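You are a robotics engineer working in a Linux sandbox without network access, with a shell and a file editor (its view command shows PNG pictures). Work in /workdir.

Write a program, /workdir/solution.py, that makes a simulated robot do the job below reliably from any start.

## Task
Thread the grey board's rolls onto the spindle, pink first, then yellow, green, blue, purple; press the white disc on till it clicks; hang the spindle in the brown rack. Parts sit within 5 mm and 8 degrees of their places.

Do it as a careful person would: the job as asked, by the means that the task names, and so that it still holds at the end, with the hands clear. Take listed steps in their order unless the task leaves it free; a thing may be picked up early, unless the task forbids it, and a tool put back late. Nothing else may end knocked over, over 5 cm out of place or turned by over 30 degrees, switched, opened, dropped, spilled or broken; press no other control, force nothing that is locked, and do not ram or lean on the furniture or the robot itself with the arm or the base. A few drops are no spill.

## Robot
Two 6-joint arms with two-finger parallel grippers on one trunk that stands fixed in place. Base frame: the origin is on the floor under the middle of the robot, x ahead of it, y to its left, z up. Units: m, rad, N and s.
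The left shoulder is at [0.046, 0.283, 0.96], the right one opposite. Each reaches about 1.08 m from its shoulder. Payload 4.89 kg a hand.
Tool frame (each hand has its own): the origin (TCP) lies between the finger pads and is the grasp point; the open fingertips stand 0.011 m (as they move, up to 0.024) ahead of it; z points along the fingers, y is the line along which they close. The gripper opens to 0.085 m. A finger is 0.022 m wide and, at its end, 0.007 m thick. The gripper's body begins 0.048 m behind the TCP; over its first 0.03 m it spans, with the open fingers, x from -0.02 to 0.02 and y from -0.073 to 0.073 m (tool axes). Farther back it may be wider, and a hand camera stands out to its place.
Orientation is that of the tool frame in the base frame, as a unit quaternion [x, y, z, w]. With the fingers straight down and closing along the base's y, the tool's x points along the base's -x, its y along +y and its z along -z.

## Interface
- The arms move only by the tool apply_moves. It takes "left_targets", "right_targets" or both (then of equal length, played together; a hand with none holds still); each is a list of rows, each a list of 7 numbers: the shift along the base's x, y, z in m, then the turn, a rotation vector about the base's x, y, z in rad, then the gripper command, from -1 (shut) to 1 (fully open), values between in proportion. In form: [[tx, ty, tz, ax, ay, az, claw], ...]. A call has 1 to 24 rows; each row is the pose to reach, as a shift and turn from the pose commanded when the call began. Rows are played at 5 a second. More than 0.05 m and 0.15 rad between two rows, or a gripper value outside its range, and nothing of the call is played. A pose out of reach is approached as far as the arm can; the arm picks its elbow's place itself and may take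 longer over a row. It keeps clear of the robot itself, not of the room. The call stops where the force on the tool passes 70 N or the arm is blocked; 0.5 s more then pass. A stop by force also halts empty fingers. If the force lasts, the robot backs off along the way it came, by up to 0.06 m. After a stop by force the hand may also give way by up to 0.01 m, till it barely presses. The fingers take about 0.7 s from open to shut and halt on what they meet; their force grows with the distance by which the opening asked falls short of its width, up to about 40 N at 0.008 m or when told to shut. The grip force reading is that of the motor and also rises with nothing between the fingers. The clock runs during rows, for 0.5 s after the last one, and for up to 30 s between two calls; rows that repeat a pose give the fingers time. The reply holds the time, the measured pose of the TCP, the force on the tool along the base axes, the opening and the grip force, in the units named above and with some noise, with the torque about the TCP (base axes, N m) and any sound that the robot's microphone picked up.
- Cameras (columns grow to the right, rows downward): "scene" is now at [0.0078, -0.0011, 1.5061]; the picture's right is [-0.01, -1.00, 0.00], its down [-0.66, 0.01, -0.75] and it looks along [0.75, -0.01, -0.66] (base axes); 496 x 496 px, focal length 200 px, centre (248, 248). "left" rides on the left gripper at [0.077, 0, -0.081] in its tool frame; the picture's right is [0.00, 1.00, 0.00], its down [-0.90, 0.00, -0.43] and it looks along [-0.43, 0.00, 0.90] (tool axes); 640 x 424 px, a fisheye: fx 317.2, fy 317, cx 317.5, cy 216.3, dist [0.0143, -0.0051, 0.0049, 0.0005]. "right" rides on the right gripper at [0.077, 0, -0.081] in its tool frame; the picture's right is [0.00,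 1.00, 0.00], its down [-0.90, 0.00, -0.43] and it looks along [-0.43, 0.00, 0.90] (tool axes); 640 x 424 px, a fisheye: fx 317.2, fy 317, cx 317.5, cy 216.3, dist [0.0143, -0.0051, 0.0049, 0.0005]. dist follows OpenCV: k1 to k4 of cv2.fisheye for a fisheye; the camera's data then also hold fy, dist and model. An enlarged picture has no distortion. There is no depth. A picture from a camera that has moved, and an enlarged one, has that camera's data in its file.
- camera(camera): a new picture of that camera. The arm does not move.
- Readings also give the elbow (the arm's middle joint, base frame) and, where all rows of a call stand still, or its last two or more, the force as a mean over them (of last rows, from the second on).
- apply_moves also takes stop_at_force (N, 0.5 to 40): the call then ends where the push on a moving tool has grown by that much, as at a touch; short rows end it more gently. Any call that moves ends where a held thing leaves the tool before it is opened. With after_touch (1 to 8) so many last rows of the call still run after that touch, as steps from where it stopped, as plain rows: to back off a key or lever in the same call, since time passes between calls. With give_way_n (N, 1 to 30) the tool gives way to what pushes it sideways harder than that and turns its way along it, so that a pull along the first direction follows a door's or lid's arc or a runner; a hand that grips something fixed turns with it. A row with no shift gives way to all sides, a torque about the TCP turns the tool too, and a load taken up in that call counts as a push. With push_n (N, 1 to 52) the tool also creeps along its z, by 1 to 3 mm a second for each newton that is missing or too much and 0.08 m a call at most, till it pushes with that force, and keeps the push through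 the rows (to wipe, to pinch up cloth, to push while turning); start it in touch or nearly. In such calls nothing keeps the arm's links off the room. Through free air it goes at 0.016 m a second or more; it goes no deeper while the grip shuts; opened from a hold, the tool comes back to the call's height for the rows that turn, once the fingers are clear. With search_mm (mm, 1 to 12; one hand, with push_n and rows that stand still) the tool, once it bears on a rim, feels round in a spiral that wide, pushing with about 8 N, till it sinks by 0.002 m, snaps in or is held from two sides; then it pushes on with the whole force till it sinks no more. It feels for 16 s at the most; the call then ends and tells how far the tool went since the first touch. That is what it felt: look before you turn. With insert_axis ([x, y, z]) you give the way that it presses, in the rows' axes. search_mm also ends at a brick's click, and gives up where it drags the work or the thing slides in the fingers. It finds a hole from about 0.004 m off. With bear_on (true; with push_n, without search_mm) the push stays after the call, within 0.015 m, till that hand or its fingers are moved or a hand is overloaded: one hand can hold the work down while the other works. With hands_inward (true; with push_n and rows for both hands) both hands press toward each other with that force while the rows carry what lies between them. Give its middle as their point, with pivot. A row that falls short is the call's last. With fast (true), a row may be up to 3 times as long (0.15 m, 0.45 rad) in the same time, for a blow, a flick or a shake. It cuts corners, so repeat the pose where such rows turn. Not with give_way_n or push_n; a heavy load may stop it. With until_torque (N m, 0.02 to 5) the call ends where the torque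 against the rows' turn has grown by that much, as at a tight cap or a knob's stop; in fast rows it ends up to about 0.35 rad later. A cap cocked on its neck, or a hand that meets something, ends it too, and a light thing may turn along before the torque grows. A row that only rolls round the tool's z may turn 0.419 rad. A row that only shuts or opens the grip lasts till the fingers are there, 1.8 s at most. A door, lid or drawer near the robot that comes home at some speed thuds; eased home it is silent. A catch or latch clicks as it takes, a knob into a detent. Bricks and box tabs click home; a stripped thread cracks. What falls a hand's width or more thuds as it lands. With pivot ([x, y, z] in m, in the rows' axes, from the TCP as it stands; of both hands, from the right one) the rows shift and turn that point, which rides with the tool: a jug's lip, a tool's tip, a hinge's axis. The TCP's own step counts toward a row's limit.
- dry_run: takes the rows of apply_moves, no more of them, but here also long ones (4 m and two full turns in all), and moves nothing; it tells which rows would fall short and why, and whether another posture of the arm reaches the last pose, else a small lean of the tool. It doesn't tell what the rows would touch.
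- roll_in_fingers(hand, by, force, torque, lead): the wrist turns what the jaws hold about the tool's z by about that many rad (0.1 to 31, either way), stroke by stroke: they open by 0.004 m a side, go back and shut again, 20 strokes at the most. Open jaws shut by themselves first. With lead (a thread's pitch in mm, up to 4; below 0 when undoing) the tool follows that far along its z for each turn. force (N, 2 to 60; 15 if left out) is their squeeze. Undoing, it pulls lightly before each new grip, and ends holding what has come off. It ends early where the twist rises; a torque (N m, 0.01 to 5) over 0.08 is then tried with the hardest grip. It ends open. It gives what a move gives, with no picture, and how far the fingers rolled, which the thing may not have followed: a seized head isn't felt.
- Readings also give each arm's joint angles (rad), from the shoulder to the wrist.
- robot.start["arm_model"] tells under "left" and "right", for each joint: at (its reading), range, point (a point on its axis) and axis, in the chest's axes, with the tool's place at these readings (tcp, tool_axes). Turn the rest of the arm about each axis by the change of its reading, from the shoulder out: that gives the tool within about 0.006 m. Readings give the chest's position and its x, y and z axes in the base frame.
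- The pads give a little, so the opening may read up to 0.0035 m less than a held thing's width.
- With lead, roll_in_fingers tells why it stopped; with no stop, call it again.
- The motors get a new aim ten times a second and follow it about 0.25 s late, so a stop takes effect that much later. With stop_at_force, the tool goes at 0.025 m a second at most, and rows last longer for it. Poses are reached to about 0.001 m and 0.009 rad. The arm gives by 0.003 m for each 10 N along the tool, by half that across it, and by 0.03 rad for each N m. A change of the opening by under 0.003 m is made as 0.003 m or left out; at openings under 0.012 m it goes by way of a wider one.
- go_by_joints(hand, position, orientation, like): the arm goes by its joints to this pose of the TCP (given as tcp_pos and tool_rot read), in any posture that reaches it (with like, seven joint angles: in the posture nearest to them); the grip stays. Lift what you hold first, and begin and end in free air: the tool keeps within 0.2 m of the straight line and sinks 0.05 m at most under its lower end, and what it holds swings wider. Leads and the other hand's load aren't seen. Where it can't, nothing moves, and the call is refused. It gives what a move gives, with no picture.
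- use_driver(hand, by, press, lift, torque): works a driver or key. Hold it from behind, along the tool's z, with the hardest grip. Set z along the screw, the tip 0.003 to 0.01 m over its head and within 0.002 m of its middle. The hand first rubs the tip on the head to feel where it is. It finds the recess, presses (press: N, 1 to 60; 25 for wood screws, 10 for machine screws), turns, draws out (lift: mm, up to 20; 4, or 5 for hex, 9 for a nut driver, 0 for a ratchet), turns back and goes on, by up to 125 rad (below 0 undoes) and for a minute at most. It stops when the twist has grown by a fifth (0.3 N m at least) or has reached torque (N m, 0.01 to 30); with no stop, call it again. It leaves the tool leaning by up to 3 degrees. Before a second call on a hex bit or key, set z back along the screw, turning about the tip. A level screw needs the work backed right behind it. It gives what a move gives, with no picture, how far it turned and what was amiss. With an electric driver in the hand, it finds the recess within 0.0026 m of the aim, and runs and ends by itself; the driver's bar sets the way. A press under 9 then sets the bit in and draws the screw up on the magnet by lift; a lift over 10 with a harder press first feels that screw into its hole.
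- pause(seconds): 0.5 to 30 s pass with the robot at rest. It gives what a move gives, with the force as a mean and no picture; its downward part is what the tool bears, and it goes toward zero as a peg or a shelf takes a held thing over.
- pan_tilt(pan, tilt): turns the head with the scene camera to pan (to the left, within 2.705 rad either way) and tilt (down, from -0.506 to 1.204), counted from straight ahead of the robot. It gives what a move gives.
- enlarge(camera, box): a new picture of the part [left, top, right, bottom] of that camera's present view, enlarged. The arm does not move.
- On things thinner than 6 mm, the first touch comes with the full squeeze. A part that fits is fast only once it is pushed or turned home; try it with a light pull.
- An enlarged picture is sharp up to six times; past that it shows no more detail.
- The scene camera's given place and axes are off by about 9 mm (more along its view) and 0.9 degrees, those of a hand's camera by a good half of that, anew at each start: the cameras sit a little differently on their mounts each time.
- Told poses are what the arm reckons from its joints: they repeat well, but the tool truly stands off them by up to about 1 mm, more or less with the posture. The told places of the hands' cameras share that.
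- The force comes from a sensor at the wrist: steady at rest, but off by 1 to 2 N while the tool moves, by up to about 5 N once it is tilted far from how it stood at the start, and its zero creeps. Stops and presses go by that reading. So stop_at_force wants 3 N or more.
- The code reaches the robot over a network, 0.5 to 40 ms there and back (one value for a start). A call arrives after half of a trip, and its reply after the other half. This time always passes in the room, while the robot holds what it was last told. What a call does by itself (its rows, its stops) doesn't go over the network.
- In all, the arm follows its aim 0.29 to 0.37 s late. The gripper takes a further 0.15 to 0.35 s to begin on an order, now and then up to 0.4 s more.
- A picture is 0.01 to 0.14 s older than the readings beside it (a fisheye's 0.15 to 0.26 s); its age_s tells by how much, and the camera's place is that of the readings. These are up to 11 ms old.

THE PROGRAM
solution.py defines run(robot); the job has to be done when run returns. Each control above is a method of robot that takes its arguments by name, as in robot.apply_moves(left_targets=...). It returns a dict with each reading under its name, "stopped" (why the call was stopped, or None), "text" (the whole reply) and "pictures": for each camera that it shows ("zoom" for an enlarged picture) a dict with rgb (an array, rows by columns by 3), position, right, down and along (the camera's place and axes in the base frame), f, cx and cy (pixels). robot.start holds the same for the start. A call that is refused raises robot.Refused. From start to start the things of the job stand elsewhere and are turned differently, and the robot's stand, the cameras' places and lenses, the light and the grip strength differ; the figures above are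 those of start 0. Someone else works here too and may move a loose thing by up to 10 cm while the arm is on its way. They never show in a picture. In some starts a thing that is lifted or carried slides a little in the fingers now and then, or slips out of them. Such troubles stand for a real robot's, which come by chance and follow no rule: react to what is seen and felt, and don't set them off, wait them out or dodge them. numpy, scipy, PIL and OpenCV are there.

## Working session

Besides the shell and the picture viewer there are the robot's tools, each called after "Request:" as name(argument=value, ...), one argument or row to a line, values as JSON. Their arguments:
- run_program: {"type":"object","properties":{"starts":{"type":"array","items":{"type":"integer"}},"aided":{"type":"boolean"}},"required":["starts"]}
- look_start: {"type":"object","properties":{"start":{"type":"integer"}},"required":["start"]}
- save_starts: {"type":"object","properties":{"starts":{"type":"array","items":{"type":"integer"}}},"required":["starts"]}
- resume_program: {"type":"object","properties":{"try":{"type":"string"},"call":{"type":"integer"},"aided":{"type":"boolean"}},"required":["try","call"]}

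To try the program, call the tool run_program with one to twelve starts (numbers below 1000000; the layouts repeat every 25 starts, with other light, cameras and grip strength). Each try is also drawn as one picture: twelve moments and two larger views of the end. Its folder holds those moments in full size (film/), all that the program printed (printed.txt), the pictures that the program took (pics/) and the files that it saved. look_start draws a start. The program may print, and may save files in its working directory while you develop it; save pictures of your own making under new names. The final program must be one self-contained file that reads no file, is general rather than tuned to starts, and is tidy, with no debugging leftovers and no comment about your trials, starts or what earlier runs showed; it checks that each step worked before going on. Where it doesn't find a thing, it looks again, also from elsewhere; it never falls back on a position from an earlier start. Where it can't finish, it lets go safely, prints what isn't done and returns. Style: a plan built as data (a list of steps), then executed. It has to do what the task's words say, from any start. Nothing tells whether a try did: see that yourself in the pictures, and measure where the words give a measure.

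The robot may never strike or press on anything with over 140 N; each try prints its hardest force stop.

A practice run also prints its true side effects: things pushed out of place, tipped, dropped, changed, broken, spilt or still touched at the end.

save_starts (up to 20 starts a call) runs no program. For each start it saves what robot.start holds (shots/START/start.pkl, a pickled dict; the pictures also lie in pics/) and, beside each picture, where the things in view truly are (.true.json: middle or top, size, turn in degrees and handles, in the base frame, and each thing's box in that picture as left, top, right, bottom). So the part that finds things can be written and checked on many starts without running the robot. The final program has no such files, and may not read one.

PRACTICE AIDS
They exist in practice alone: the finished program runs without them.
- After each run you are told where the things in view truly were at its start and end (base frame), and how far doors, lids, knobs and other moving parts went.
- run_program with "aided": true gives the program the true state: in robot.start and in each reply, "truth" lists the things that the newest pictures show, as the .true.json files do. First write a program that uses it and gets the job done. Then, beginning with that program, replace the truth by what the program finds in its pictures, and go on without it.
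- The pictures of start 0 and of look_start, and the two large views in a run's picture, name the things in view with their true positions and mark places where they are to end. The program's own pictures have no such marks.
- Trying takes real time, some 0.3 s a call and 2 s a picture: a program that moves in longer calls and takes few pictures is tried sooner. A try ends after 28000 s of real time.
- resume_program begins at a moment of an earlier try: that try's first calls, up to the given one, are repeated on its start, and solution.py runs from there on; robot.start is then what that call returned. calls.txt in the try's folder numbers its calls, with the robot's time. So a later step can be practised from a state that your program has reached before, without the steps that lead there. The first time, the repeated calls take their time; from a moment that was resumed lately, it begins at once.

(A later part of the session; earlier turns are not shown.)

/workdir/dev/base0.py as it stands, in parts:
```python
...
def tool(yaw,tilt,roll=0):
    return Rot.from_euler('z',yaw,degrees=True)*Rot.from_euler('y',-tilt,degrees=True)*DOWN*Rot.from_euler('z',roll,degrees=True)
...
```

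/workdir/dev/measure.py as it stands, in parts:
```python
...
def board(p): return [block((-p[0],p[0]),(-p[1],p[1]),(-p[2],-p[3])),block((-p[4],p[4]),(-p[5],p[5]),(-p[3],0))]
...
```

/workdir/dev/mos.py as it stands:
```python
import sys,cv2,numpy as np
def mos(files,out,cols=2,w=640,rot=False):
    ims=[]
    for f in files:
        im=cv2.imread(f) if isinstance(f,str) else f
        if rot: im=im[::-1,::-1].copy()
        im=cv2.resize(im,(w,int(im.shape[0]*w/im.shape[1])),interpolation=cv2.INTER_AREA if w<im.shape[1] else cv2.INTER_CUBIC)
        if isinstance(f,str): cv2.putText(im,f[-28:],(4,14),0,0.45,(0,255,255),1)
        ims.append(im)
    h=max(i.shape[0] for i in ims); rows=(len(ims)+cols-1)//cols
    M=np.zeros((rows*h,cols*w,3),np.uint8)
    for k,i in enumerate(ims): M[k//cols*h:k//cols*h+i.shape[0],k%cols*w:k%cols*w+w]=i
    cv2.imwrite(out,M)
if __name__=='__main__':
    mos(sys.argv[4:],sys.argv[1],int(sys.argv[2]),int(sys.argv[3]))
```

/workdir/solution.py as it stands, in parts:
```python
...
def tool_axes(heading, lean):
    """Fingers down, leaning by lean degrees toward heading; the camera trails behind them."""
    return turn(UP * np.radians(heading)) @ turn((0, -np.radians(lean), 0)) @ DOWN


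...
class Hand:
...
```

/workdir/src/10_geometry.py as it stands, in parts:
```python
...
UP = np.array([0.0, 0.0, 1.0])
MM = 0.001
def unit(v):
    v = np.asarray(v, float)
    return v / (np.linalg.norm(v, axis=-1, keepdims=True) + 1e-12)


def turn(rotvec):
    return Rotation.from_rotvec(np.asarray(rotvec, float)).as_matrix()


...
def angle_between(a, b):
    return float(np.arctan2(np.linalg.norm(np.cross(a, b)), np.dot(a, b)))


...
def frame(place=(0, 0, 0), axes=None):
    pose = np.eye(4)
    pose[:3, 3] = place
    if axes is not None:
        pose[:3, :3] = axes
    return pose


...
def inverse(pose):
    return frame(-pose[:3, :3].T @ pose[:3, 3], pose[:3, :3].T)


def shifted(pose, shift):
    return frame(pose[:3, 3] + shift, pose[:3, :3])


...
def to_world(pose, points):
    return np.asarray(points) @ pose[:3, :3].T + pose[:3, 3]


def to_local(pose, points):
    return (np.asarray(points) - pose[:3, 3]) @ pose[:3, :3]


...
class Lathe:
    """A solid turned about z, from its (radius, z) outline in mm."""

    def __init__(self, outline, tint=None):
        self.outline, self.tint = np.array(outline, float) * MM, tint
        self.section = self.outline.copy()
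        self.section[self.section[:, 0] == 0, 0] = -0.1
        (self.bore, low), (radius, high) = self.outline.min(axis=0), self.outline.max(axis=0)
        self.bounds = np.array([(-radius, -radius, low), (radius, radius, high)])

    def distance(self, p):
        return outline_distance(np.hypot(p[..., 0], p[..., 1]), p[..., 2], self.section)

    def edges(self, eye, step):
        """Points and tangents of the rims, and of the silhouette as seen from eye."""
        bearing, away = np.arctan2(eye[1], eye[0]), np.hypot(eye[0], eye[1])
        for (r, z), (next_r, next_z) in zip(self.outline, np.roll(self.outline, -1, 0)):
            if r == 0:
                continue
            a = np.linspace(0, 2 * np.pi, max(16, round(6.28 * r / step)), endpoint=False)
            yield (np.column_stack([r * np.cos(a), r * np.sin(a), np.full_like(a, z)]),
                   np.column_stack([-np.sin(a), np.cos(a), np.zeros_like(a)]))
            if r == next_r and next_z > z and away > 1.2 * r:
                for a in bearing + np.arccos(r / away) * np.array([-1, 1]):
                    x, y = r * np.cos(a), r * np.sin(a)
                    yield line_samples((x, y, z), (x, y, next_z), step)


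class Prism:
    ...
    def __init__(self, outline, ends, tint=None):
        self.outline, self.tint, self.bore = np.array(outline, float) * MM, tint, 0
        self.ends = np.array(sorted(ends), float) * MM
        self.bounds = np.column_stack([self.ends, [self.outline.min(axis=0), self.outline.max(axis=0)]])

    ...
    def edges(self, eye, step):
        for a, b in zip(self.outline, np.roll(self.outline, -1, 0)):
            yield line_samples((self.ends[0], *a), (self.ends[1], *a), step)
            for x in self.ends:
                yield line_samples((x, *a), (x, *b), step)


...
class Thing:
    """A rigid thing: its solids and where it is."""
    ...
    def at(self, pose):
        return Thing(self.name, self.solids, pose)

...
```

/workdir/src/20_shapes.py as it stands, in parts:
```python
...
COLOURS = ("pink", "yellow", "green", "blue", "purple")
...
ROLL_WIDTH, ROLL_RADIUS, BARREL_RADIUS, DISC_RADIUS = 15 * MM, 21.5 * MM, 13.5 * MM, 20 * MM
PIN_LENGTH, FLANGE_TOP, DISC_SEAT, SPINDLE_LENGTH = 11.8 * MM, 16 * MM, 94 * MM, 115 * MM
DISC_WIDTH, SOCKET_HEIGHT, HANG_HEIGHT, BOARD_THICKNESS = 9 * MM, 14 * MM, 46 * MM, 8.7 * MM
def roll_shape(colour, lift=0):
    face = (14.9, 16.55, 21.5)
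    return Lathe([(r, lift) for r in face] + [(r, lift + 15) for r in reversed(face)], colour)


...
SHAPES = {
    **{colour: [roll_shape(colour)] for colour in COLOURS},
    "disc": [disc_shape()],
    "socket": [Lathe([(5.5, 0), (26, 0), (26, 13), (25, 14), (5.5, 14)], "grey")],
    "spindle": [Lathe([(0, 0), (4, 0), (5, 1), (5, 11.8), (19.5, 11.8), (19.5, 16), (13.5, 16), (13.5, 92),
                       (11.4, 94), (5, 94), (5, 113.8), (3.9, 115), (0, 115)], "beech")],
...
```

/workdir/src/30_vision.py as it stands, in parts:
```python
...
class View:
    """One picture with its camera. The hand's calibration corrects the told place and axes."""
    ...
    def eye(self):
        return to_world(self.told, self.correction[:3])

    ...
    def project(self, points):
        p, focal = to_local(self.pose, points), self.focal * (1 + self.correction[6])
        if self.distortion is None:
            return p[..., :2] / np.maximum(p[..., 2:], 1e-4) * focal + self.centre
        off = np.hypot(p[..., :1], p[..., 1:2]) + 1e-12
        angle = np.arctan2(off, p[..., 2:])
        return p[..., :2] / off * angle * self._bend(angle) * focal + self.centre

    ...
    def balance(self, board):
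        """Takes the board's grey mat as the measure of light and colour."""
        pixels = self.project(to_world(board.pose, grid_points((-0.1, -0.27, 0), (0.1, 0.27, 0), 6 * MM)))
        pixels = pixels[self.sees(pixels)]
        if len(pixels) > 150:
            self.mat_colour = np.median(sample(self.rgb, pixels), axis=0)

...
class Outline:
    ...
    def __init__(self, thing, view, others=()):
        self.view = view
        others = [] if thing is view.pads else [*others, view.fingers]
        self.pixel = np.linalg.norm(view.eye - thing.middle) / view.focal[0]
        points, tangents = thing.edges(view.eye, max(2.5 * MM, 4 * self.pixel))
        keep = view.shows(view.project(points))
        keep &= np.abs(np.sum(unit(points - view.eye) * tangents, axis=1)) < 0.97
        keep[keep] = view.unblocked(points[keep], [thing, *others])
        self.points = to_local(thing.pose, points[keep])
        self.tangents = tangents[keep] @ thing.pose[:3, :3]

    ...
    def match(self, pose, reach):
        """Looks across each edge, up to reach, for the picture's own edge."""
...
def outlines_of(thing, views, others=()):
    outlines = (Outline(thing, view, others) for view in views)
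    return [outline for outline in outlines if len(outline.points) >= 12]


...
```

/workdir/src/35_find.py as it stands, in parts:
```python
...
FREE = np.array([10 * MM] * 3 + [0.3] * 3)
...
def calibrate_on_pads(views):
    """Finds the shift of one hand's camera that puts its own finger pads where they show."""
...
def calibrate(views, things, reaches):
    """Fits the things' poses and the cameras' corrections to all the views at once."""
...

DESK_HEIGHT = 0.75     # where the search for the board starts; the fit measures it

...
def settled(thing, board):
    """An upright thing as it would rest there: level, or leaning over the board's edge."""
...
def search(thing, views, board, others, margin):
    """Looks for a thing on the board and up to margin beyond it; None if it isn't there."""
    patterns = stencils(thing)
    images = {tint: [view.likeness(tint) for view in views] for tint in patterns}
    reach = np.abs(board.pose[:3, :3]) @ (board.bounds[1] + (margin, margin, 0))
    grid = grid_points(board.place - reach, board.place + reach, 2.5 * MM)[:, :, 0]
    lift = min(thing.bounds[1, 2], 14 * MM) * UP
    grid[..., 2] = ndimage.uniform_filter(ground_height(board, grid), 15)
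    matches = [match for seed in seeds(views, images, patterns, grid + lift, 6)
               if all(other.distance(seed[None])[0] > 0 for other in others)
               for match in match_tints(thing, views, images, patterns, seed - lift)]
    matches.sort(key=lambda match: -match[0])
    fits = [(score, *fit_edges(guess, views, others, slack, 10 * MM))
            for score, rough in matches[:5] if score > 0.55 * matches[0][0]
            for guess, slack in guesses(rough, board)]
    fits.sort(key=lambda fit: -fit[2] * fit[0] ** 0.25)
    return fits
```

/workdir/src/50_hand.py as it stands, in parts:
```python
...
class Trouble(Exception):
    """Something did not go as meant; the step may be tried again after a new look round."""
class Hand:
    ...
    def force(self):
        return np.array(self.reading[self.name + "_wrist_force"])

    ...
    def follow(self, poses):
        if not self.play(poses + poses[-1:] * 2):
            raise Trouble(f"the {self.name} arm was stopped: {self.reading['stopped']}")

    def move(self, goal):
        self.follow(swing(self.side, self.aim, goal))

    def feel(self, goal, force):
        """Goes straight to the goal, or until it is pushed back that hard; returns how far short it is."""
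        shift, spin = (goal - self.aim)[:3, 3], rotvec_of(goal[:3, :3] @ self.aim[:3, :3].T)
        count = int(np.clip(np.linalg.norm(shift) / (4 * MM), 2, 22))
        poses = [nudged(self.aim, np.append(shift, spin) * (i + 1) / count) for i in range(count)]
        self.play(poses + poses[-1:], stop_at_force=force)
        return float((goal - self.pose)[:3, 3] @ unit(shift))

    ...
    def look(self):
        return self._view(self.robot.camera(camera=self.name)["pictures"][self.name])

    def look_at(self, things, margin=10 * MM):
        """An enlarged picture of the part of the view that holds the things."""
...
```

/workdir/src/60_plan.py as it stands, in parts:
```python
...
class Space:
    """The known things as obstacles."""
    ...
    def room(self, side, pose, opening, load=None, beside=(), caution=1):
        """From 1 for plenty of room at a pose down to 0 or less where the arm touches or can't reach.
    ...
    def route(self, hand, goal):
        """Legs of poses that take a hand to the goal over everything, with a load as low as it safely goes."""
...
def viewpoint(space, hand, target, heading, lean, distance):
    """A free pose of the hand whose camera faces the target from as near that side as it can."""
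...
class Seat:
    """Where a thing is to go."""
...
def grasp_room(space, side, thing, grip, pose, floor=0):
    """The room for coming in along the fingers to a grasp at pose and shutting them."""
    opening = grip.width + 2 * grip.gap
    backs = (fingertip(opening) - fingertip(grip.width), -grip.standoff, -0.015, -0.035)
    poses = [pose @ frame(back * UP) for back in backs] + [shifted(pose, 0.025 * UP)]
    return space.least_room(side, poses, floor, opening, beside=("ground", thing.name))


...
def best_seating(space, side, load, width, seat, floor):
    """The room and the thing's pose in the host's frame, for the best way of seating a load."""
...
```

```bash
cd /workdir && python3 - <<'E'
p='src/35_find.py'; s=open(p).read()
s=s.replace('''    fits.sort(key=lambda fit: -fit[2] * fit[0] ** 0.25)
    return fits
''','''    fits = [(held * score ** 0.25, fit) for score, fit, held in fits if score > 0.1 and held > SURE]
    return max(fits, key=lambda fit: fit[0])[1] if fits else None


def track(thing, views, others, spread=5 * MM, turns=()):
    """The thing fitted near where it was, also from the given turns about its middle; None if it is gone."""
    best, held = fit_edges(thing, views, others, FREE, spread)
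    for rotvec in turns if held < 1.4 * SURE else ():
        about = frame(thing.middle) @ frame(axes=turn(rotvec)) @ frame(-thing.middle)
        other, more = fit_edges(thing.at(about @ thing.pose), views, others, FREE, 2 * spread)
        if more > held:
            best, held = other, more
    return best if held > SURE else None
''')
s=s.replace('''DESK_HEIGHT = 0.75 ''','''SURE = 0.3             # the support from edges that shows a thing to be there
DESK_HEIGHT = 0.75 ''')
open(p,'w').write(s)
p='src/10_geometry.py'; s=open(p).read()
s=s.replace('''    def __init__(self, outline, tint=None):
        self.outline, self.tint = np.array(outline, float) * MM, tint''','''    def __init__(self, outline, tint=None, loose=False):
        self.outline, self.tint, self.loose = np.array(outline, float) * MM, tint, loose''')
s=s.replace('''"""A solid turned about z, from its (radius, z) outline in mm."""''','''"""A solid turned about z, from its (radius, z) outline in mm. A loose one has play on its thing."""''')
s=s.replace("self.outline, self.tint, self.bore = np.array(outline, float) * MM, tint, 0","self.outline, self.tint, self.loose = np.array(outline, float) * MM, tint, False")
s=s.replace("(self.bore, low), (radius, high)","(_, low), (radius, high)")
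s=s.replace('''    def edges(self, eye, step):
        local_eye = to_local(self.pose, eye)
        found = [e for solid in self.solids for e in solid.edges(local_eye, step)]''','''    def edges(self, eye, step, loose=True):
        local_eye = to_local(self.pose, eye)
        found = [e for solid in self.solids if loose or not solid.loose for e in solid.edges(local_eye, step)]''')
open(p,'w').write(s)
p='src/30_vision.py'; s=open(p).read()
s=s.replace("thing.edges(view.eye, max(2.5 * MM, 4 * self.pixel))","thing.edges(view.eye, max(1.5 * MM, 4 * self.pixel), loose=False)")
open(p,'w').write(s)
p='src/20_shapes.py'; s=open(p).read()
s=s.replace("reversed(face)], colour)","reversed(face)], colour, loose=lift > 0)")
open(p,'w').write(s)
E
cat > src/70_job.py <<'E'
# ---------------------------------------------------------------- the job's skills

SURVEY = [  # from the board's middle: ahead and outward; the hand's heading outward, its lean; the distance
    (0.00, 0.00, -25, 5, 0.38), (-0.03, 0.19, 0, 5, 0.36), (0.00, 0.21, 70, -5, 0.31),
    (0.02, 0.17, 0, -20, 0.35), (0.13, 0.06, -15, 15, 0.34), (0.00, 0.10, -80, 0, 0.32),
]
SPOTS_AHEAD = [(0.75, 0.12), (0.75, 0.4), (0.95, 0.2), (0.55, 0.2)]   # where each hand looks for the board


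class Job:
    """What is known about the things, and the skills that move them."""

    def __init__(self, robot):
        self.hands = [Hand(robot, "left"), Hand(robot, "right")]
        self.board = None
        self.things = {}     # those that are at rest, by name

    def others(self, *names):
        return [thing for thing in self.things.values() if thing.name not in names]

    def space(self):
        return Space(self.board, self.things.values())

    def holder(self):
        return next((hand for hand in self.hands if hand.load), None)

    # ---- moving about

    def travel(self, hand, goal):
        for leg in self.space().route(hand, goal):
            hand.follow(leg)

    def park(self, hand):
        goal = frame((0.47, 0.48 * hand.side, 1.05), tool_axes(0, 0))
        if np.linalg.norm((goal - hand.aim)[:3, 3]) > 0.01:
            self.travel(hand, goal)

    def make_way(self, hand):
        self.park(self.hands[hand is self.hands[0]])

    def view_from(self, hand, target, heading, lean, distance):
        """Takes the hand to a viewpoint; returns whether it has one."""
        pose = viewpoint(self.space(), hand, target, heading, lean, distance)
        if pose is not None:
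            self.make_way(hand)
            self.travel(hand, pose)
        return pose is not None

    # ---- looking

    def find_board(self):
        self.board = Thing("board", SHAPES["board"], frame((0.8, 0, DESK_HEIGHT + BOARD_THICKNESS)))
        views = []
        for ahead, outward in SPOTS_AHEAD:
            for hand in self.hands:
                if self.view_from(hand, np.array([ahead, outward * hand.side, DESK_HEIGHT]), 0, -5, 0.4):
                    views.append(hand.look())
            if board := find_board(views):
                self.board = board
                return
        raise Trouble("the grey board is not to be seen")

    def look_round(self):
        """Pictures of the whole board by the hands that are empty."""
        free = [hand for hand in self.hands if not hand.load]
        views = []
        for side in (-1, 1):
            hand = max(free, key=lambda hand: hand.side * side)
            for ahead, outward, heading, lean, distance in SURVEY:
                target = self.board.place + (ahead, outward * side, 0)
                if self.view_from(hand, target, heading * side, lean, distance):
                    views.append(hand.look())
                    views[-1].balance(self.board)
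                    hand.mat_colour = views[-1].mat_colour
        return views

    def find_things(self):
        views = self.look_round()
        for hand in self.hands:
            calibrate_on_pads([view for view in views if view.correction is hand.correction][:4])
        calibrate(views, [self.board], (8, 8, 6, 6, 4, 4, 3, 3, 2, 2, 1.5, 1, 1))
        for name in ("rack", "spindle", *COLOURS, "disc", "socket"):
            thing = Thing(name, SHAPES[name], np.eye(4))
            found = search(thing, views, self.board, self.others(), 0.15 if name == "spindle" else 0.06)
            if found is None:
                raise Trouble(f"the {name} is not to be seen")
            self.things[name] = found
        calibrate(views, [self.board, *self.things.values()], (2, 1.5, 1.5, 1, 1, 1))
        self.things["socket"] = settled(self.things["socket"], self.board)

    def check(self, hand, name):
        """Takes a close look at a thing that is at rest, and notes where it is."""
        thing = self.things[name]
        found = track(thing, [hand.look_at([thing])], self.others(name), turns=TIPS)
        if found is None:
            raise Trouble(f"the {name} is not where it was")
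        self.things[name] = found
        return found

    def sight(self, hand, host):
        """Sees in one picture how the load lies in the fingers and where its host is."""
        load = hand.load.at(hand.pose @ hand.load.pose)
        view = hand.look_at([load, host])
        rest = self.others(host.name)
        load = track(load, [view], [host, *rest], turns=np.outer((-0.5, -0.25, 0.25, 0.5), view.tool[:3, 1]))
        if load is None:
            raise Trouble(f"the {hand.load.name} does not show in the fingers")
        hand.load = load.at(inverse(view.tool) @ load.pose)
        found = track(host, [view], [load, *rest])
        if found is None:
            raise Trouble(f"the {host.name} is not where it was")
        self.things[host.name] = found
        return found

    # ---- picking up and putting down

    def pick_up(self, name, grips, seat):
        thing = self.things[name]
        choice = choose_grasp(self.space(), self.hands, thing, grips, seat)
        if choice is None:
            raise Trouble(f"neither hand can take the {name} as it lies")
        hand, grip, pose = choice
        back = frame(-grip.standoff * UP)
        self.make_way(hand)
        hand.grip(grip.width + 2 * grip.gap)
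        self.travel(hand, thing.pose @ pose @ back)
        thing = self.check(hand, name)
        grasp = thing.pose @ pose
        if grasp_room(self.space(), hand.side, thing, grip, grasp, -9) < -1:
            raise Trouble(f"the {name} lies otherwise than it seemed")
        hand.move(grasp @ back)
        if hand.feel(grasp, 6) > 1.5 * MM:
            hand.move(grasp @ back)
            raise Trouble(f"the fingers met something on their way to the {name}")
        hand.grip(grip.width - 8 * MM)
        if abs(hand.opening - grip.width) > 4 * MM:
            hand.grip(grip.width + 2 * grip.gap)
            hand.move(grasp @ back)
            raise Trouble(f"the fingers did not close on the {name}")
        hand.load = thing.at(inverse(hand.pose) @ thing.pose)
        del self.things[name]
        hand.move(shifted(hand.aim, 0.025 * UP))
        return hand

    def line_up(self, hand, seat):
        """Brings the load to the mouth of its seat; returns the tool's pose with the load home."""
        host = seat.host
        _, seating = best_seating(self.space(), hand.side, hand.load, hand.opening, seat, 0)
        if seating is None:
            raise Trouble(f"the {hand.load.name} cannot be seated as it is held")
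        home = host.pose @ seating @ inverse(hand.load.pose)
        mouth = shifted(home, seat.entry * host.axis)
        self.travel(hand, sighting_pose(self.space(), hand, mouth, host))
        host = self.sight(hand, host)
        home = host.pose @ seating @ inverse(hand.load.pose)
        hand.move(shifted(home, seat.entry * host.axis))
        return home

    def let_go(self, hand, resting, way_out):
        hand.load = None
        hand.grip(hand.opening + 2 * RELEASE_GAP + MM)
        if resting:
            self.things[resting.name] = resting
        hand.move(shifted(hand.aim, way_out))

    # ---- the steps

    def stand_spindle(self):
        seat = Seat(self.things["socket"], [frame((SOCKET_HEIGHT - PIN_LENGTH) * UP)], PIN_LENGTH + 5 * MM)
        hand = self.holder() or self.pick_up("spindle", BARE_GRIPS, seat)
        home = self.line_up(hand, seat)
        short = hand.feel(shifted(home, -2 * MM * UP), 6)
        if short > 5 * MM:
            hand.move(shifted(home, seat.entry * UP))
            raise Trouble("the spindle's pin missed the socket")
        socket = settled(self.things["socket"], self.board)
        self.let_go(hand, hand.load.at(socket.pose @ seat.poses[0]), 0.075 * UP)
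        self.check(hand, "spindle")

    def thread(self, colour):
        spindle = self.things["spindle"]
        lift = FLANGE_TOP + COLOURS.index(colour) * ROLL_WIDTH
        seat = Seat(spindle, [frame(lift * UP)], SPINDLE_LENGTH + 6 * MM - lift)
        hand = self.holder() or self.pick_up(colour, ROLL_GRIPS, seat)
        home = self.line_up(hand, seat)
        short = hand.feel(shifted(home, MM * UP), 5)
        if short > DISC_SEAT - 8 * MM - lift:
            hand.move(shifted(home, seat.entry * UP))
            raise Trouble(f"the {colour} roll did not go onto the spindle")
        spindle = self.things["spindle"]
        loaded = Thing("spindle", spindle.solids + [roll_shape(colour, lift / MM)], spindle.pose)
        self.let_go(hand, loaded, (seat.entry + 5 * MM - short) * UP)

    def put_disc_on(self):
        seat = Seat(self.things["spindle"], [frame(DISC_SEAT * UP)], SPINDLE_LENGTH + 5 * MM - DISC_SEAT)
        hand = self.holder() or self.pick_up("disc", DISC_GRIPS, seat)
        home = self.line_up(hand, seat)
        short = hand.feel(shifted(home, -MM * UP), 5)
        self.disc_hand, self.disc_home = hand, home


TIPS = [(0.3, 0, 0), (-0.3, 0, 0), (0, 0.3, 0), (0, -0.3, 0)]


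def sighting_pose(space, hand, mouth, host):
    """A pose near the mouth of a seat from which the load hides little of its host."""
    aside = -unit(mouth[:3, 0] * (1 - UP))
    choices = [shifted(mouth, far * turn(UP * angle) @ aside + 0.012 * UP)
               for far in (0.035, 0.02, 0) for angle in (0, 0.8, -0.8)]
    return max(choices, key=lambda pose: min(space.room(hand.side, pose, hand.opening, hand.load), 0.5))


E
cat > src/80_run.py <<'E'
# ---------------------------------------------------------------- the plan

PLAN = [
    ("find the grey board", Job.find_board),
    ("find the things", Job.find_things),
    ("stand the spindle in the board's socket", Job.stand_spindle),
    *[(f"thread the {colour} roll", functools.partial(Job.thread, colour=colour)) for colour in COLOURS],
    ("put the white disc on", Job.put_disc_on),
]


def run(robot):
    job = Job(robot)
    for what, step in PLAN:
        step(job)
E
cat > src/90_debug.py <<'E'


# ================================================================ DEV ONLY
import pickle, time, traceback
_LOG = []; _N = [0]; _TRUTH = {}; _JOB = []; _KEEP = []
def _say(*a): _LOG.append(' '.join(str(x) for x in a))
def _mm(v): return np.round(np.asarray(v) * 1000, 1).tolist()
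def _short(k): return k.split()[0] if 'washi roll' in k else {'end disc':'disc','wooden spindle':'spindle','walnut tape rack':'rack'}.get(k)
class _Spy:
    def __init__(s, robot): s.r = robot; s.start = robot.start; s.Refused = robot.Refused; s.n = 0
    def __getattr__(s, name):
        def call(**k):
            r = getattr(s.r, name)(**k); s.n += 1
            for t in r.get('truth') or []:
                if _short(t['name']): _TRUTH[_short(t['name'])] = (s.n, t)
            odd = {q: r[q] for q in r if 'sound' in q or 'heard' in q or 'mic' in q}
            if r.get('stopped') or odd or 'click' in r['text'] or 'thud' in r['text']: _say(f'  [{s.n}] {name} stopped={r.get("stopped")}', odd)
            return r
        return call
_fit = fit_edges; _LAST = []
def fit_edges(thing, views, others, slack, spread):
    r = _fit(thing, views, others, slack, spread); _LAST.append(r); return r
def _overlay(view, things, others, name):
    im = view.rgb[..., ::-1].copy()
    for t in things:
        for o in outlines_of(t, [view], others):
            for (u, v), k in zip(view.project(to_world(t.pose, o.points)), o.match(t.pose, .5 * MM).merit):
                cv2.circle(im, (int(u * 16), int(v * 16)), 22, (0, 255, 0) if k > .2 else (0, 0, 255), -1, cv2.LINE_AA, 4)
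    cv2.imwrite(name, im)
def _truth(t, n=None):
    if t.name not in _TRUTH: return ''
    k, tr = _TRUTH[t.name]
    return f"true@{k} {_mm(t.middle - tr['centre'])} tilt {np.degrees(angle_between(t.axis, UP)):.1f}/{tr['tilt']}"
_track = track
def track(thing, views, others, *a, **k):
    _LAST.clear(); r = _track(thing, views, others, *a, **k); t, held = max(_LAST, key=lambda f: f[1]); _N[0] += 1
    _say(f'  [{_JOB[1].n}] track#{_N[0]} {thing.name} sup {held:.2f} n{len(_LAST)} moved {_mm(t.middle - thing.middle)} turned {np.degrees(angle_between(t.axis, thing.axis)):.1f}', _truth(t), '' if r else 'LOST')
    if len(views) == 1:
        _overlay(views[0], [t], others, f'dbg_{_N[0]:02d}_{thing.name}.jpg')
        _KEEP.append((_N[0], _pack(views[0]), [(x.name, len(x.solids), x.pose) for x in (thing, t, *others)], a, k, _TRUTH.get(thing.name)))
    return r
_search = search
def search(thing, views, *a, **k):
    _LAST.clear(); r = _search(thing, views, *a, **k)
    _say(f'  search {thing.name}', sorted([round(h, 2) for _, h in _LAST])[::-1][:4], 'NONE' if r is None else f'at {_mm(r.middle)} ' + _truth(r))
    return r
_vinit = View.__init__
def _vi(self, picture, place, correction, opening, *a, **k):
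    _vinit(self, picture, place, correction, opening, *a, **k); self._args = (picture, place, correction, opening)
View.__init__ = _vi
def _pack(v):
    p, place, c, w = v._args
    return ({**p, 'rgb': cv2.imencode('.png', p['rgb'])[1]}, place, 'left' if c is _JOB[0].hands[0].correction else 'right', c.copy(), w, v.mat_colour)
def _wrap(cls, name, after=None, before=None):
    f = getattr(cls, name)
    def g(self, *a, **k):
        if before: before(self, *a, **k)
        r = f(self, *a, **k)
        if after: after(self, r, *a, **k)
        return r
    setattr(cls, name, g)
_wrap(Hand, 'feel', lambda h, r, goal, force, **k: _say(f'  [{_JOB[1].n}] feel short {r * 1000:.1f} off {_mm((h.pose - goal)[:3, 3])} F {h.force.round(1).tolist()}'))
_wrap(Hand, 'grip', lambda h, r, w: _say(f'  [{_JOB[1].n}] grip {h.name} {w * 1000:.1f} -> {h.opening * 1000:.1f} {h.reading[h.name + "_finger_force"]}N'))
_SURVEYS = []
_wrap(Job, 'look_round', lambda j, r, *a, **k: _SURVEYS.append([_pack(v) for v in r]))
_choose = choose_grasp
def choose_grasp(space, hands, thing, grips, seat):
    r = _choose(space, hands, thing, grips, seat)
    _say('  grasp', thing.name, r and f'{r[0].name} lean {np.degrees(np.arctan2(-r[1].pose[2, 0], -r[1].pose[2, 2])):.0f} cost {r[1].cost:.2f}'); return r
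_tinit = Trouble.__init__
def _ti(self, *a): _tinit(self, *a); _say(f'!! [{_JOB[1].n}] TROUBLE', *a)
Trouble.__init__ = _ti
_jinit = Job.__init__
def _ji(self, robot): _JOB[:] = [self, robot]; _jinit(self, robot)
Job.__init__ = _ji
def _step(what, step):
    def g(job): _say(f'== [{_JOB[1].n}] {what}'); return step(job)
    return g
PLAN = [(p[0], _step(p[0], p[1]), *p[2:]) for p in PLAN]
_run = run
def run(robot):
    t0 = time.process_time()
    try:
        _run(_Spy(robot))
        if '_extra' in globals(): _extra(*_JOB)
    except Exception as e:
        _say(traceback.format_exc()[-900:] if not isinstance(e, Trouble) else ''); print('EXC', repr(e)[:150])
    _say('cpu', round(time.process_time() - t0), 'calls', _JOB[1].n, [_mm(h.correction) for h in _JOB[0].hands])
    open('log.txt', 'w').write('\n'.join(_LOG) + '\n')
    pickle.dump(dict(surveys=_SURVEYS, tracks=_KEEP, truth=_TRUTH, board=_JOB[0].board.pose), open('dbg.pkl', 'wb'))
E
cat > dev/build.sh <<'E'
#!/bin/bash
# build.sh [final] [extra.py]
cd /workdir
if [ "$1" = final ]; then cat src/[0-8]*.py > solution.py; else cat src/*.py $1 > solution.py; fi
python3 -c "import ast;ast.parse(open('solution.py').read())" && wc -l solution.py
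E
chmod +x dev/build.sh; dev/build.sh
```

```text
1390 solution.py
```

Request:
run_program(
  starts=[1],
  aided=true,
)

```text
start 1: the program ran to its end; ended at 388 s after 154 calls; force stops 0; side effects: washi disc is still touched; picture: runs/009_start1/film.png
truly, at the start (base frame, m): walnut tape rack middle [0.765, -0.256, 0.791], turned -25.0 degrees; wooden spindle middle [0.889, 0.236, 0.816], turned 71.0 degrees; pink washi roll middle [0.831, 0.017, 0.766], turned 8.0 degrees; yellow washi roll middle [0.906, -0.25, 0.766], turned 4.0 degrees; green washi roll middle [0.796, 0.253, 0.766], turned 137.0 degrees; blue washi roll middle [0.684, -0.028, 0.766], turned 126.0 degrees; purple washi roll middle [0.8, 0.166, 0.766], turned 158.0 degrees; end disc middle [0.885, 0.129, 0.763], turned 125.0 degrees
truly, at the end (base frame, m): walnut tape rack middle [0.765, -0.256, 0.791], turned -25.0 degrees; wooden spindle middle [0.815, 0.065, 0.818], turned 110.0 degrees; pink washi roll middle [0.814, 0.064, 0.784], turned -20.0 degrees; yellow washi roll middle [0.815, 0.065, 0.799], turned 94.0 degrees; green washi roll middle [0.814, 0.065, 0.814], turned -34.0 degrees; blue washi roll middle [0.814, 0.065, 0.829], turned 137.0 degrees; purple washi roll middle [0.814, 0.065, 0.844], turned 146.0 degrees; end disc middle [0.815, 0.065, 0.861], turned 109.0 degrees; grey craft board middle [0.796, -0.01, 0.761], turned -89.0 degrees; curl of backing paper middle [1.016, 0.012, 0.753], its own corners [[1.045, 0.022, 0.75], [0.997, -0.015, 0.75], [0.997, -0.015, 0.756], [1.045, 0.022, 0.756]], 77% lying open; pen cap middle [0.949, 0.29, 0.756], turned -88.0 degrees; black journal pen middle [0.947, 0.344, 0.755], turned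 -88.0 degrees; torn length of washi tape middle [1.124, -0.044, 0.767], its own corners [[1.131, -0.014, 0.755], [1.148, -0.035, 0.755], [1.148, -0.035, 0.778], [1.131, -0.014, 0.778]], 19% lying open; vintage label tape roll middle [1.126, -0.042, 0.767], turned -88.0 degrees; squared page middle [1.155, -0.021, 0.754], turned to 180.0 degrees (shut 0.0, open 180.0); journal front cover middle [1.155, -0.02, 0.752], turned to 180.0 degrees (shut 0.0, open 180.0)
truly, parts that move: bead page marker turns from -100 (shut) to 100 (open) degrees: 0.4 at the start, 0.4 to 0.4 on the way, 0.4 at the end; bead page marker turns from -100 (shut) to 100 (open) degrees: 0.4 at the start, 0.4 to 0.4 on the way, 0.4 at the end; bead page marker turns from -100 (shut) to 100 (open) degrees: 0.4 at the start, 0.4 to 0.4 on the way, 0.4 at the end; squared page turns from 0 (shut) to 180 (open) degrees: 180 at the start, 180 to 180 on the way, 180 at the end; journal front cover turns from 0 (shut) to 180 (open) degrees: 180 at the start, 180 to 180 on the way, 180 at the end
```

```bash
cd /workdir/runs/009_start1 && cat log.txt && python3 ../../dev/mos.py /tmp/a.png 5 384 dbg_0[1-7]*.jpg dbg_2*.jpg
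```

```text
== [0] find the grey board
== [6] find the things
  search rack [0.44, 0.44, 0.44, 0.13] at [764.3, -255.7, 791.4] true@31 [-0.7, 0.3, 0.4] tilt 0.2/0
  search spindle [0.47, 0.28, 0.28, 0.25] at [888.8, 235.6, 816.2] true@31 [-0.2, -0.4, 0.2] tilt 0.2/0
  search pink [0.49, 0.37, 0.37] at [830.5, 16.8, 766.1] true@31 [-0.5, -0.2, 0.1] tilt 2.0/0
  search yellow [0.51, 0.34, 0.34] at [905.0, -249.8, 765.8] true@31 [-1.0, 0.2, -0.2] tilt 3.3/0
  search green [0.5, 0.34, 0.34] at [795.8, 252.8, 766.2] true@31 [-0.2, -0.2, 0.2] tilt 1.8/0
  search blue [0.55, 0.28, 0.28] at [684.0, -27.5, 766.2] true@31 [-0.0, 0.5, 0.2] tilt 0.5/0
  search purple [0.47, 0.27, 0.27] at [799.8, 165.5, 766.4] true@31 [-0.2, -0.5, 0.4] tilt 2.6/0
  search disc [0.54, 0.37, 0.35, 0.26] at [885.2, 128.3, 763.3] true@31 [0.2, -0.7, 0.3] tilt 1.0/0
  search socket [0.46, 0.46, 0.17] at [815.2, 64.2, 765.3] 
== [31] stand the spindle in the board's socket
  grasp spindle left lean -25 cost 0.00
  [32] grip left 49.0 -> 49.3 0.0N
  [37] track#1 spindle sup 0.54 n1 moved [-0.5, 0.2, -0.9] turned 0.3 true@37 [-0.7, -0.3, -0.7] tilt 0.5/0 
  [39] feel short 0.3 off [0.1, -0.1, 0.3] F [0.6, -0.1, 0.7]
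  [40] grip left 19.0 -> 26.3 25.8N
  [45] track#2 spindle sup 0.56 n1 moved [0.6, -0.1, -0.1] turned 0.8 true@45 [0.4, -0.4, -1.2] tilt 0.6/0 
  [45] track#3 socket sup 0.59 n1 moved [-0.2, 0.1, 0.2] turned 0.7  
  [47] feel short 1.6 off [0.2, 0.5, 1.6] F [1.5, -0.8, 4.3]
  [48] grip left 35.3 -> 35.3 0.2N
  [50] track#4 spindle sup 0.54 n1 moved [-0.3, 0.2, 0.1] turned 0.3 true@50 [-0.3, -0.4, -0.3] tilt 0.3/0 
== [50] thread the pink roll
  grasp pink right lean -25 cost 0.00
  [54] grip right 57.0 -> 57.1 0.0N
  [58] track#5 pink sup 0.66 n1 moved [-0.1, 0.1, -0.4] turned 2.3 true@58 [-0.7, -0.1, -0.3] tilt 0.3/0 
  [60] feel short 0.2 off [0.1, -0.6, -0.0] F [-0.8, -0.1, 0.0]
  [61] grip right 35.0 -> 43.1 33.6N
  [65] track#6 pink sup 0.64 n1 moved [0.3, -0.5, 0.1] turned 0.2 true@65 [-0.8, -0.1, -0.6] tilt 0.4/0 
  [65] track#7 spindle sup 0.47 n1 moved [-1.0, -0.2, 0.8] turned 0.9 true@65 [-1.3, -0.6, 0.5] tilt 0.7/0 
  [67] feel short -0.1 off [0.3, -0.1, -0.1] F [-0.3, 0.2, 0.2]
  [68] grip right 52.1 -> 52.4 0.1N
== [69] thread the yellow roll
  grasp yellow right lean -25 cost 0.00
  [70] grip right 57.0 -> 57.1 0.1N
  [76] track#8 yellow sup 0.73 n1 moved [0.2, 0.4, -0.4] turned 5.3 true@76 [-0.9, 0.5, -0.8] tilt 0.4/0 
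  [78] feel short -0.8 off [0.2, -0.5, -0.6] F [0.1, 0.3, 0.2]
  [79] grip right 35.0 -> 43.1 34.2N
  [85] track#9 yellow sup 0.72 n1 moved [0.5, -0.2, -0.0] turned 0.3 true@85 [-1.1, -0.4, -1.2] tilt 0.6/0 
  [85] track#10 spindle sup 0.45 n1 moved [0.3, 0.6, 0.0] turned 1.0 true@85 [-1.1, -0.0, 0.5] tilt 0.4/0 
  [87] feel short -0.9 off [0.1, -0.7, -0.9] F [-0.4, 0.3, -0.1]
  [88] grip right 52.1 -> 52.4 0.1N
== [89] thread the green roll
  grasp green left lean -25 cost 0.00
  [94] grip left 57.0 -> 57.1 0.0N
  [97] track#11 green sup 0.69 n1 moved [0.2, 0.1, -1.3] turned 2.3 true@97 [0.1, -0.1, -0.9] tilt 0.1/0 
  [99] feel short 0.1 off [-0.4, -0.0, 0.3] F [-0.8, -0.2, -0.8]
  [100] grip left 35.0 -> 42.8 33.6N
  [105] track#12 green sup 0.73 n1 moved [-0.0, -0.2, -0.0] turned 0.3 true@105 [0.0, 0.3, -1.5] tilt 0.4/0 
  [105] track#13 spindle sup 0.58 n1 moved [0.5, -0.3, -0.7] turned 0.3 true@105 [-0.5, -0.3, -0.2] tilt 0.1/0 
  [107] feel short -0.2 off [-0.7, -0.0, -0.2] F [1.8, -0.5, 0.4]
  [108] grip left 51.8 -> 52.1 0.0N
== [109] thread the blue roll
  grasp blue left lean -25 cost 0.00
  [110] grip left 57.0 -> 56.8 0.0N
  [114] track#14 blue sup 0.75 n1 moved [-0.1, -0.7, -0.9] turned 0.8 true@114 [-0.0, -0.1, -0.8] tilt 0.1/0 
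  [116] feel short 0.5 off [-0.3, 0.6, 0.4] F [1.4, -0.7, 0.9]
  [117] grip left 35.0 -> 43.1 33.3N
  [120] track#15 blue sup 0.76 n1 moved [-0.2, 0.3, 0.4] turned 0.1 true@120 [-0.5, -0.0, -1.6] tilt 0.5/1 
  [120] track#16 spindle sup 0.59 n1 moved [-0.8, -0.4, 0.1] turned 1.2 true@120 [-1.3, -0.7, -0.1] tilt 1.0/0 
  [122] feel short 0.2 off [-0.5, 0.6, 0.2] F [1.1, -0.6, 0.8]
  [123] grip left 52.1 -> 52.4 0.1N
== [124] thread the purple roll
  grasp purple left lean -25 cost 0.00
  [125] grip left 57.0 -> 57.1 0.1N
  [129] track#17 purple sup 0.66 n1 moved [-0.2, -0.2, -1.3] turned 3.2 true@129 [-0.4, -0.7, -0.9] tilt 0.1/0 
  [131] feel short -0.2 off [0.0, 0.3, -0.2] F [1.4, -0.8, 0.3]
  [132] grip left 35.0 -> 42.8 33.7N
  [136] track#18 purple sup 0.71 n1 moved [0.2, 0.1, 0.0] turned 0.3 true@136 [-0.1, -0.5, -1.9] tilt 0.8/1 
  [136] track#19 spindle sup 0.60 n1 moved [0.7, 0.4, 0.1] turned 1.2 true@136 [-0.7, -0.3, 0.0] tilt 0.1/0 
  [138] feel short -0.0 off [-0.3, 0.3, -0.0] F [1.8, -0.5, 1.0]
  [139] grip left 51.8 -> 52.1 0.2N
== [140] put the white disc on
  grasp disc left lean -15 cost 0.00
  [141] grip left 54.0 -> 54.9 0.0N
  [145] track#20 disc sup 0.62 n1 moved [-0.0, 0.0, -0.6] turned 2.4 true@145 [0.1, -0.7, -0.2] tilt 1.8/0 
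  [147] feel short 0.5 off [-0.0, 0.4, 0.5] F [1.3, -0.4, 0.9]
  [148] grip left 32.0 -> 38.9 25.5N
  [152] track#21 disc sup 0.56 n1 moved [-0.2, 0.2, -0.3] turned 1.4 true@152 [-0.7, 0.5, -1.1] tilt 1.3/2 
  [152] track#22 spindle sup 0.66 n1 moved [0.2, 0.0, -0.3] turned 0.1 true@152 [-0.5, -0.2, -0.3] tilt 0.1/0 
  [154] apply_moves stopped=stopped in row 7 (left hand): the force on the tool changed by as much as was asked; the commanded pose now lies on the row's line, as far along as the tool got {}
  [154] feel short 1.9 off [-0.5, 0.4, 1.9] F [1.4, -0.8, 1.2]
cpu 39 calls 154 [[1.3, 2.6, 3.0, 3.3, -4.1, 3.0, -2.0], [-1.1, 2.5, -2.6, 4.7, 7.7, 7.6, 0.1]]
```

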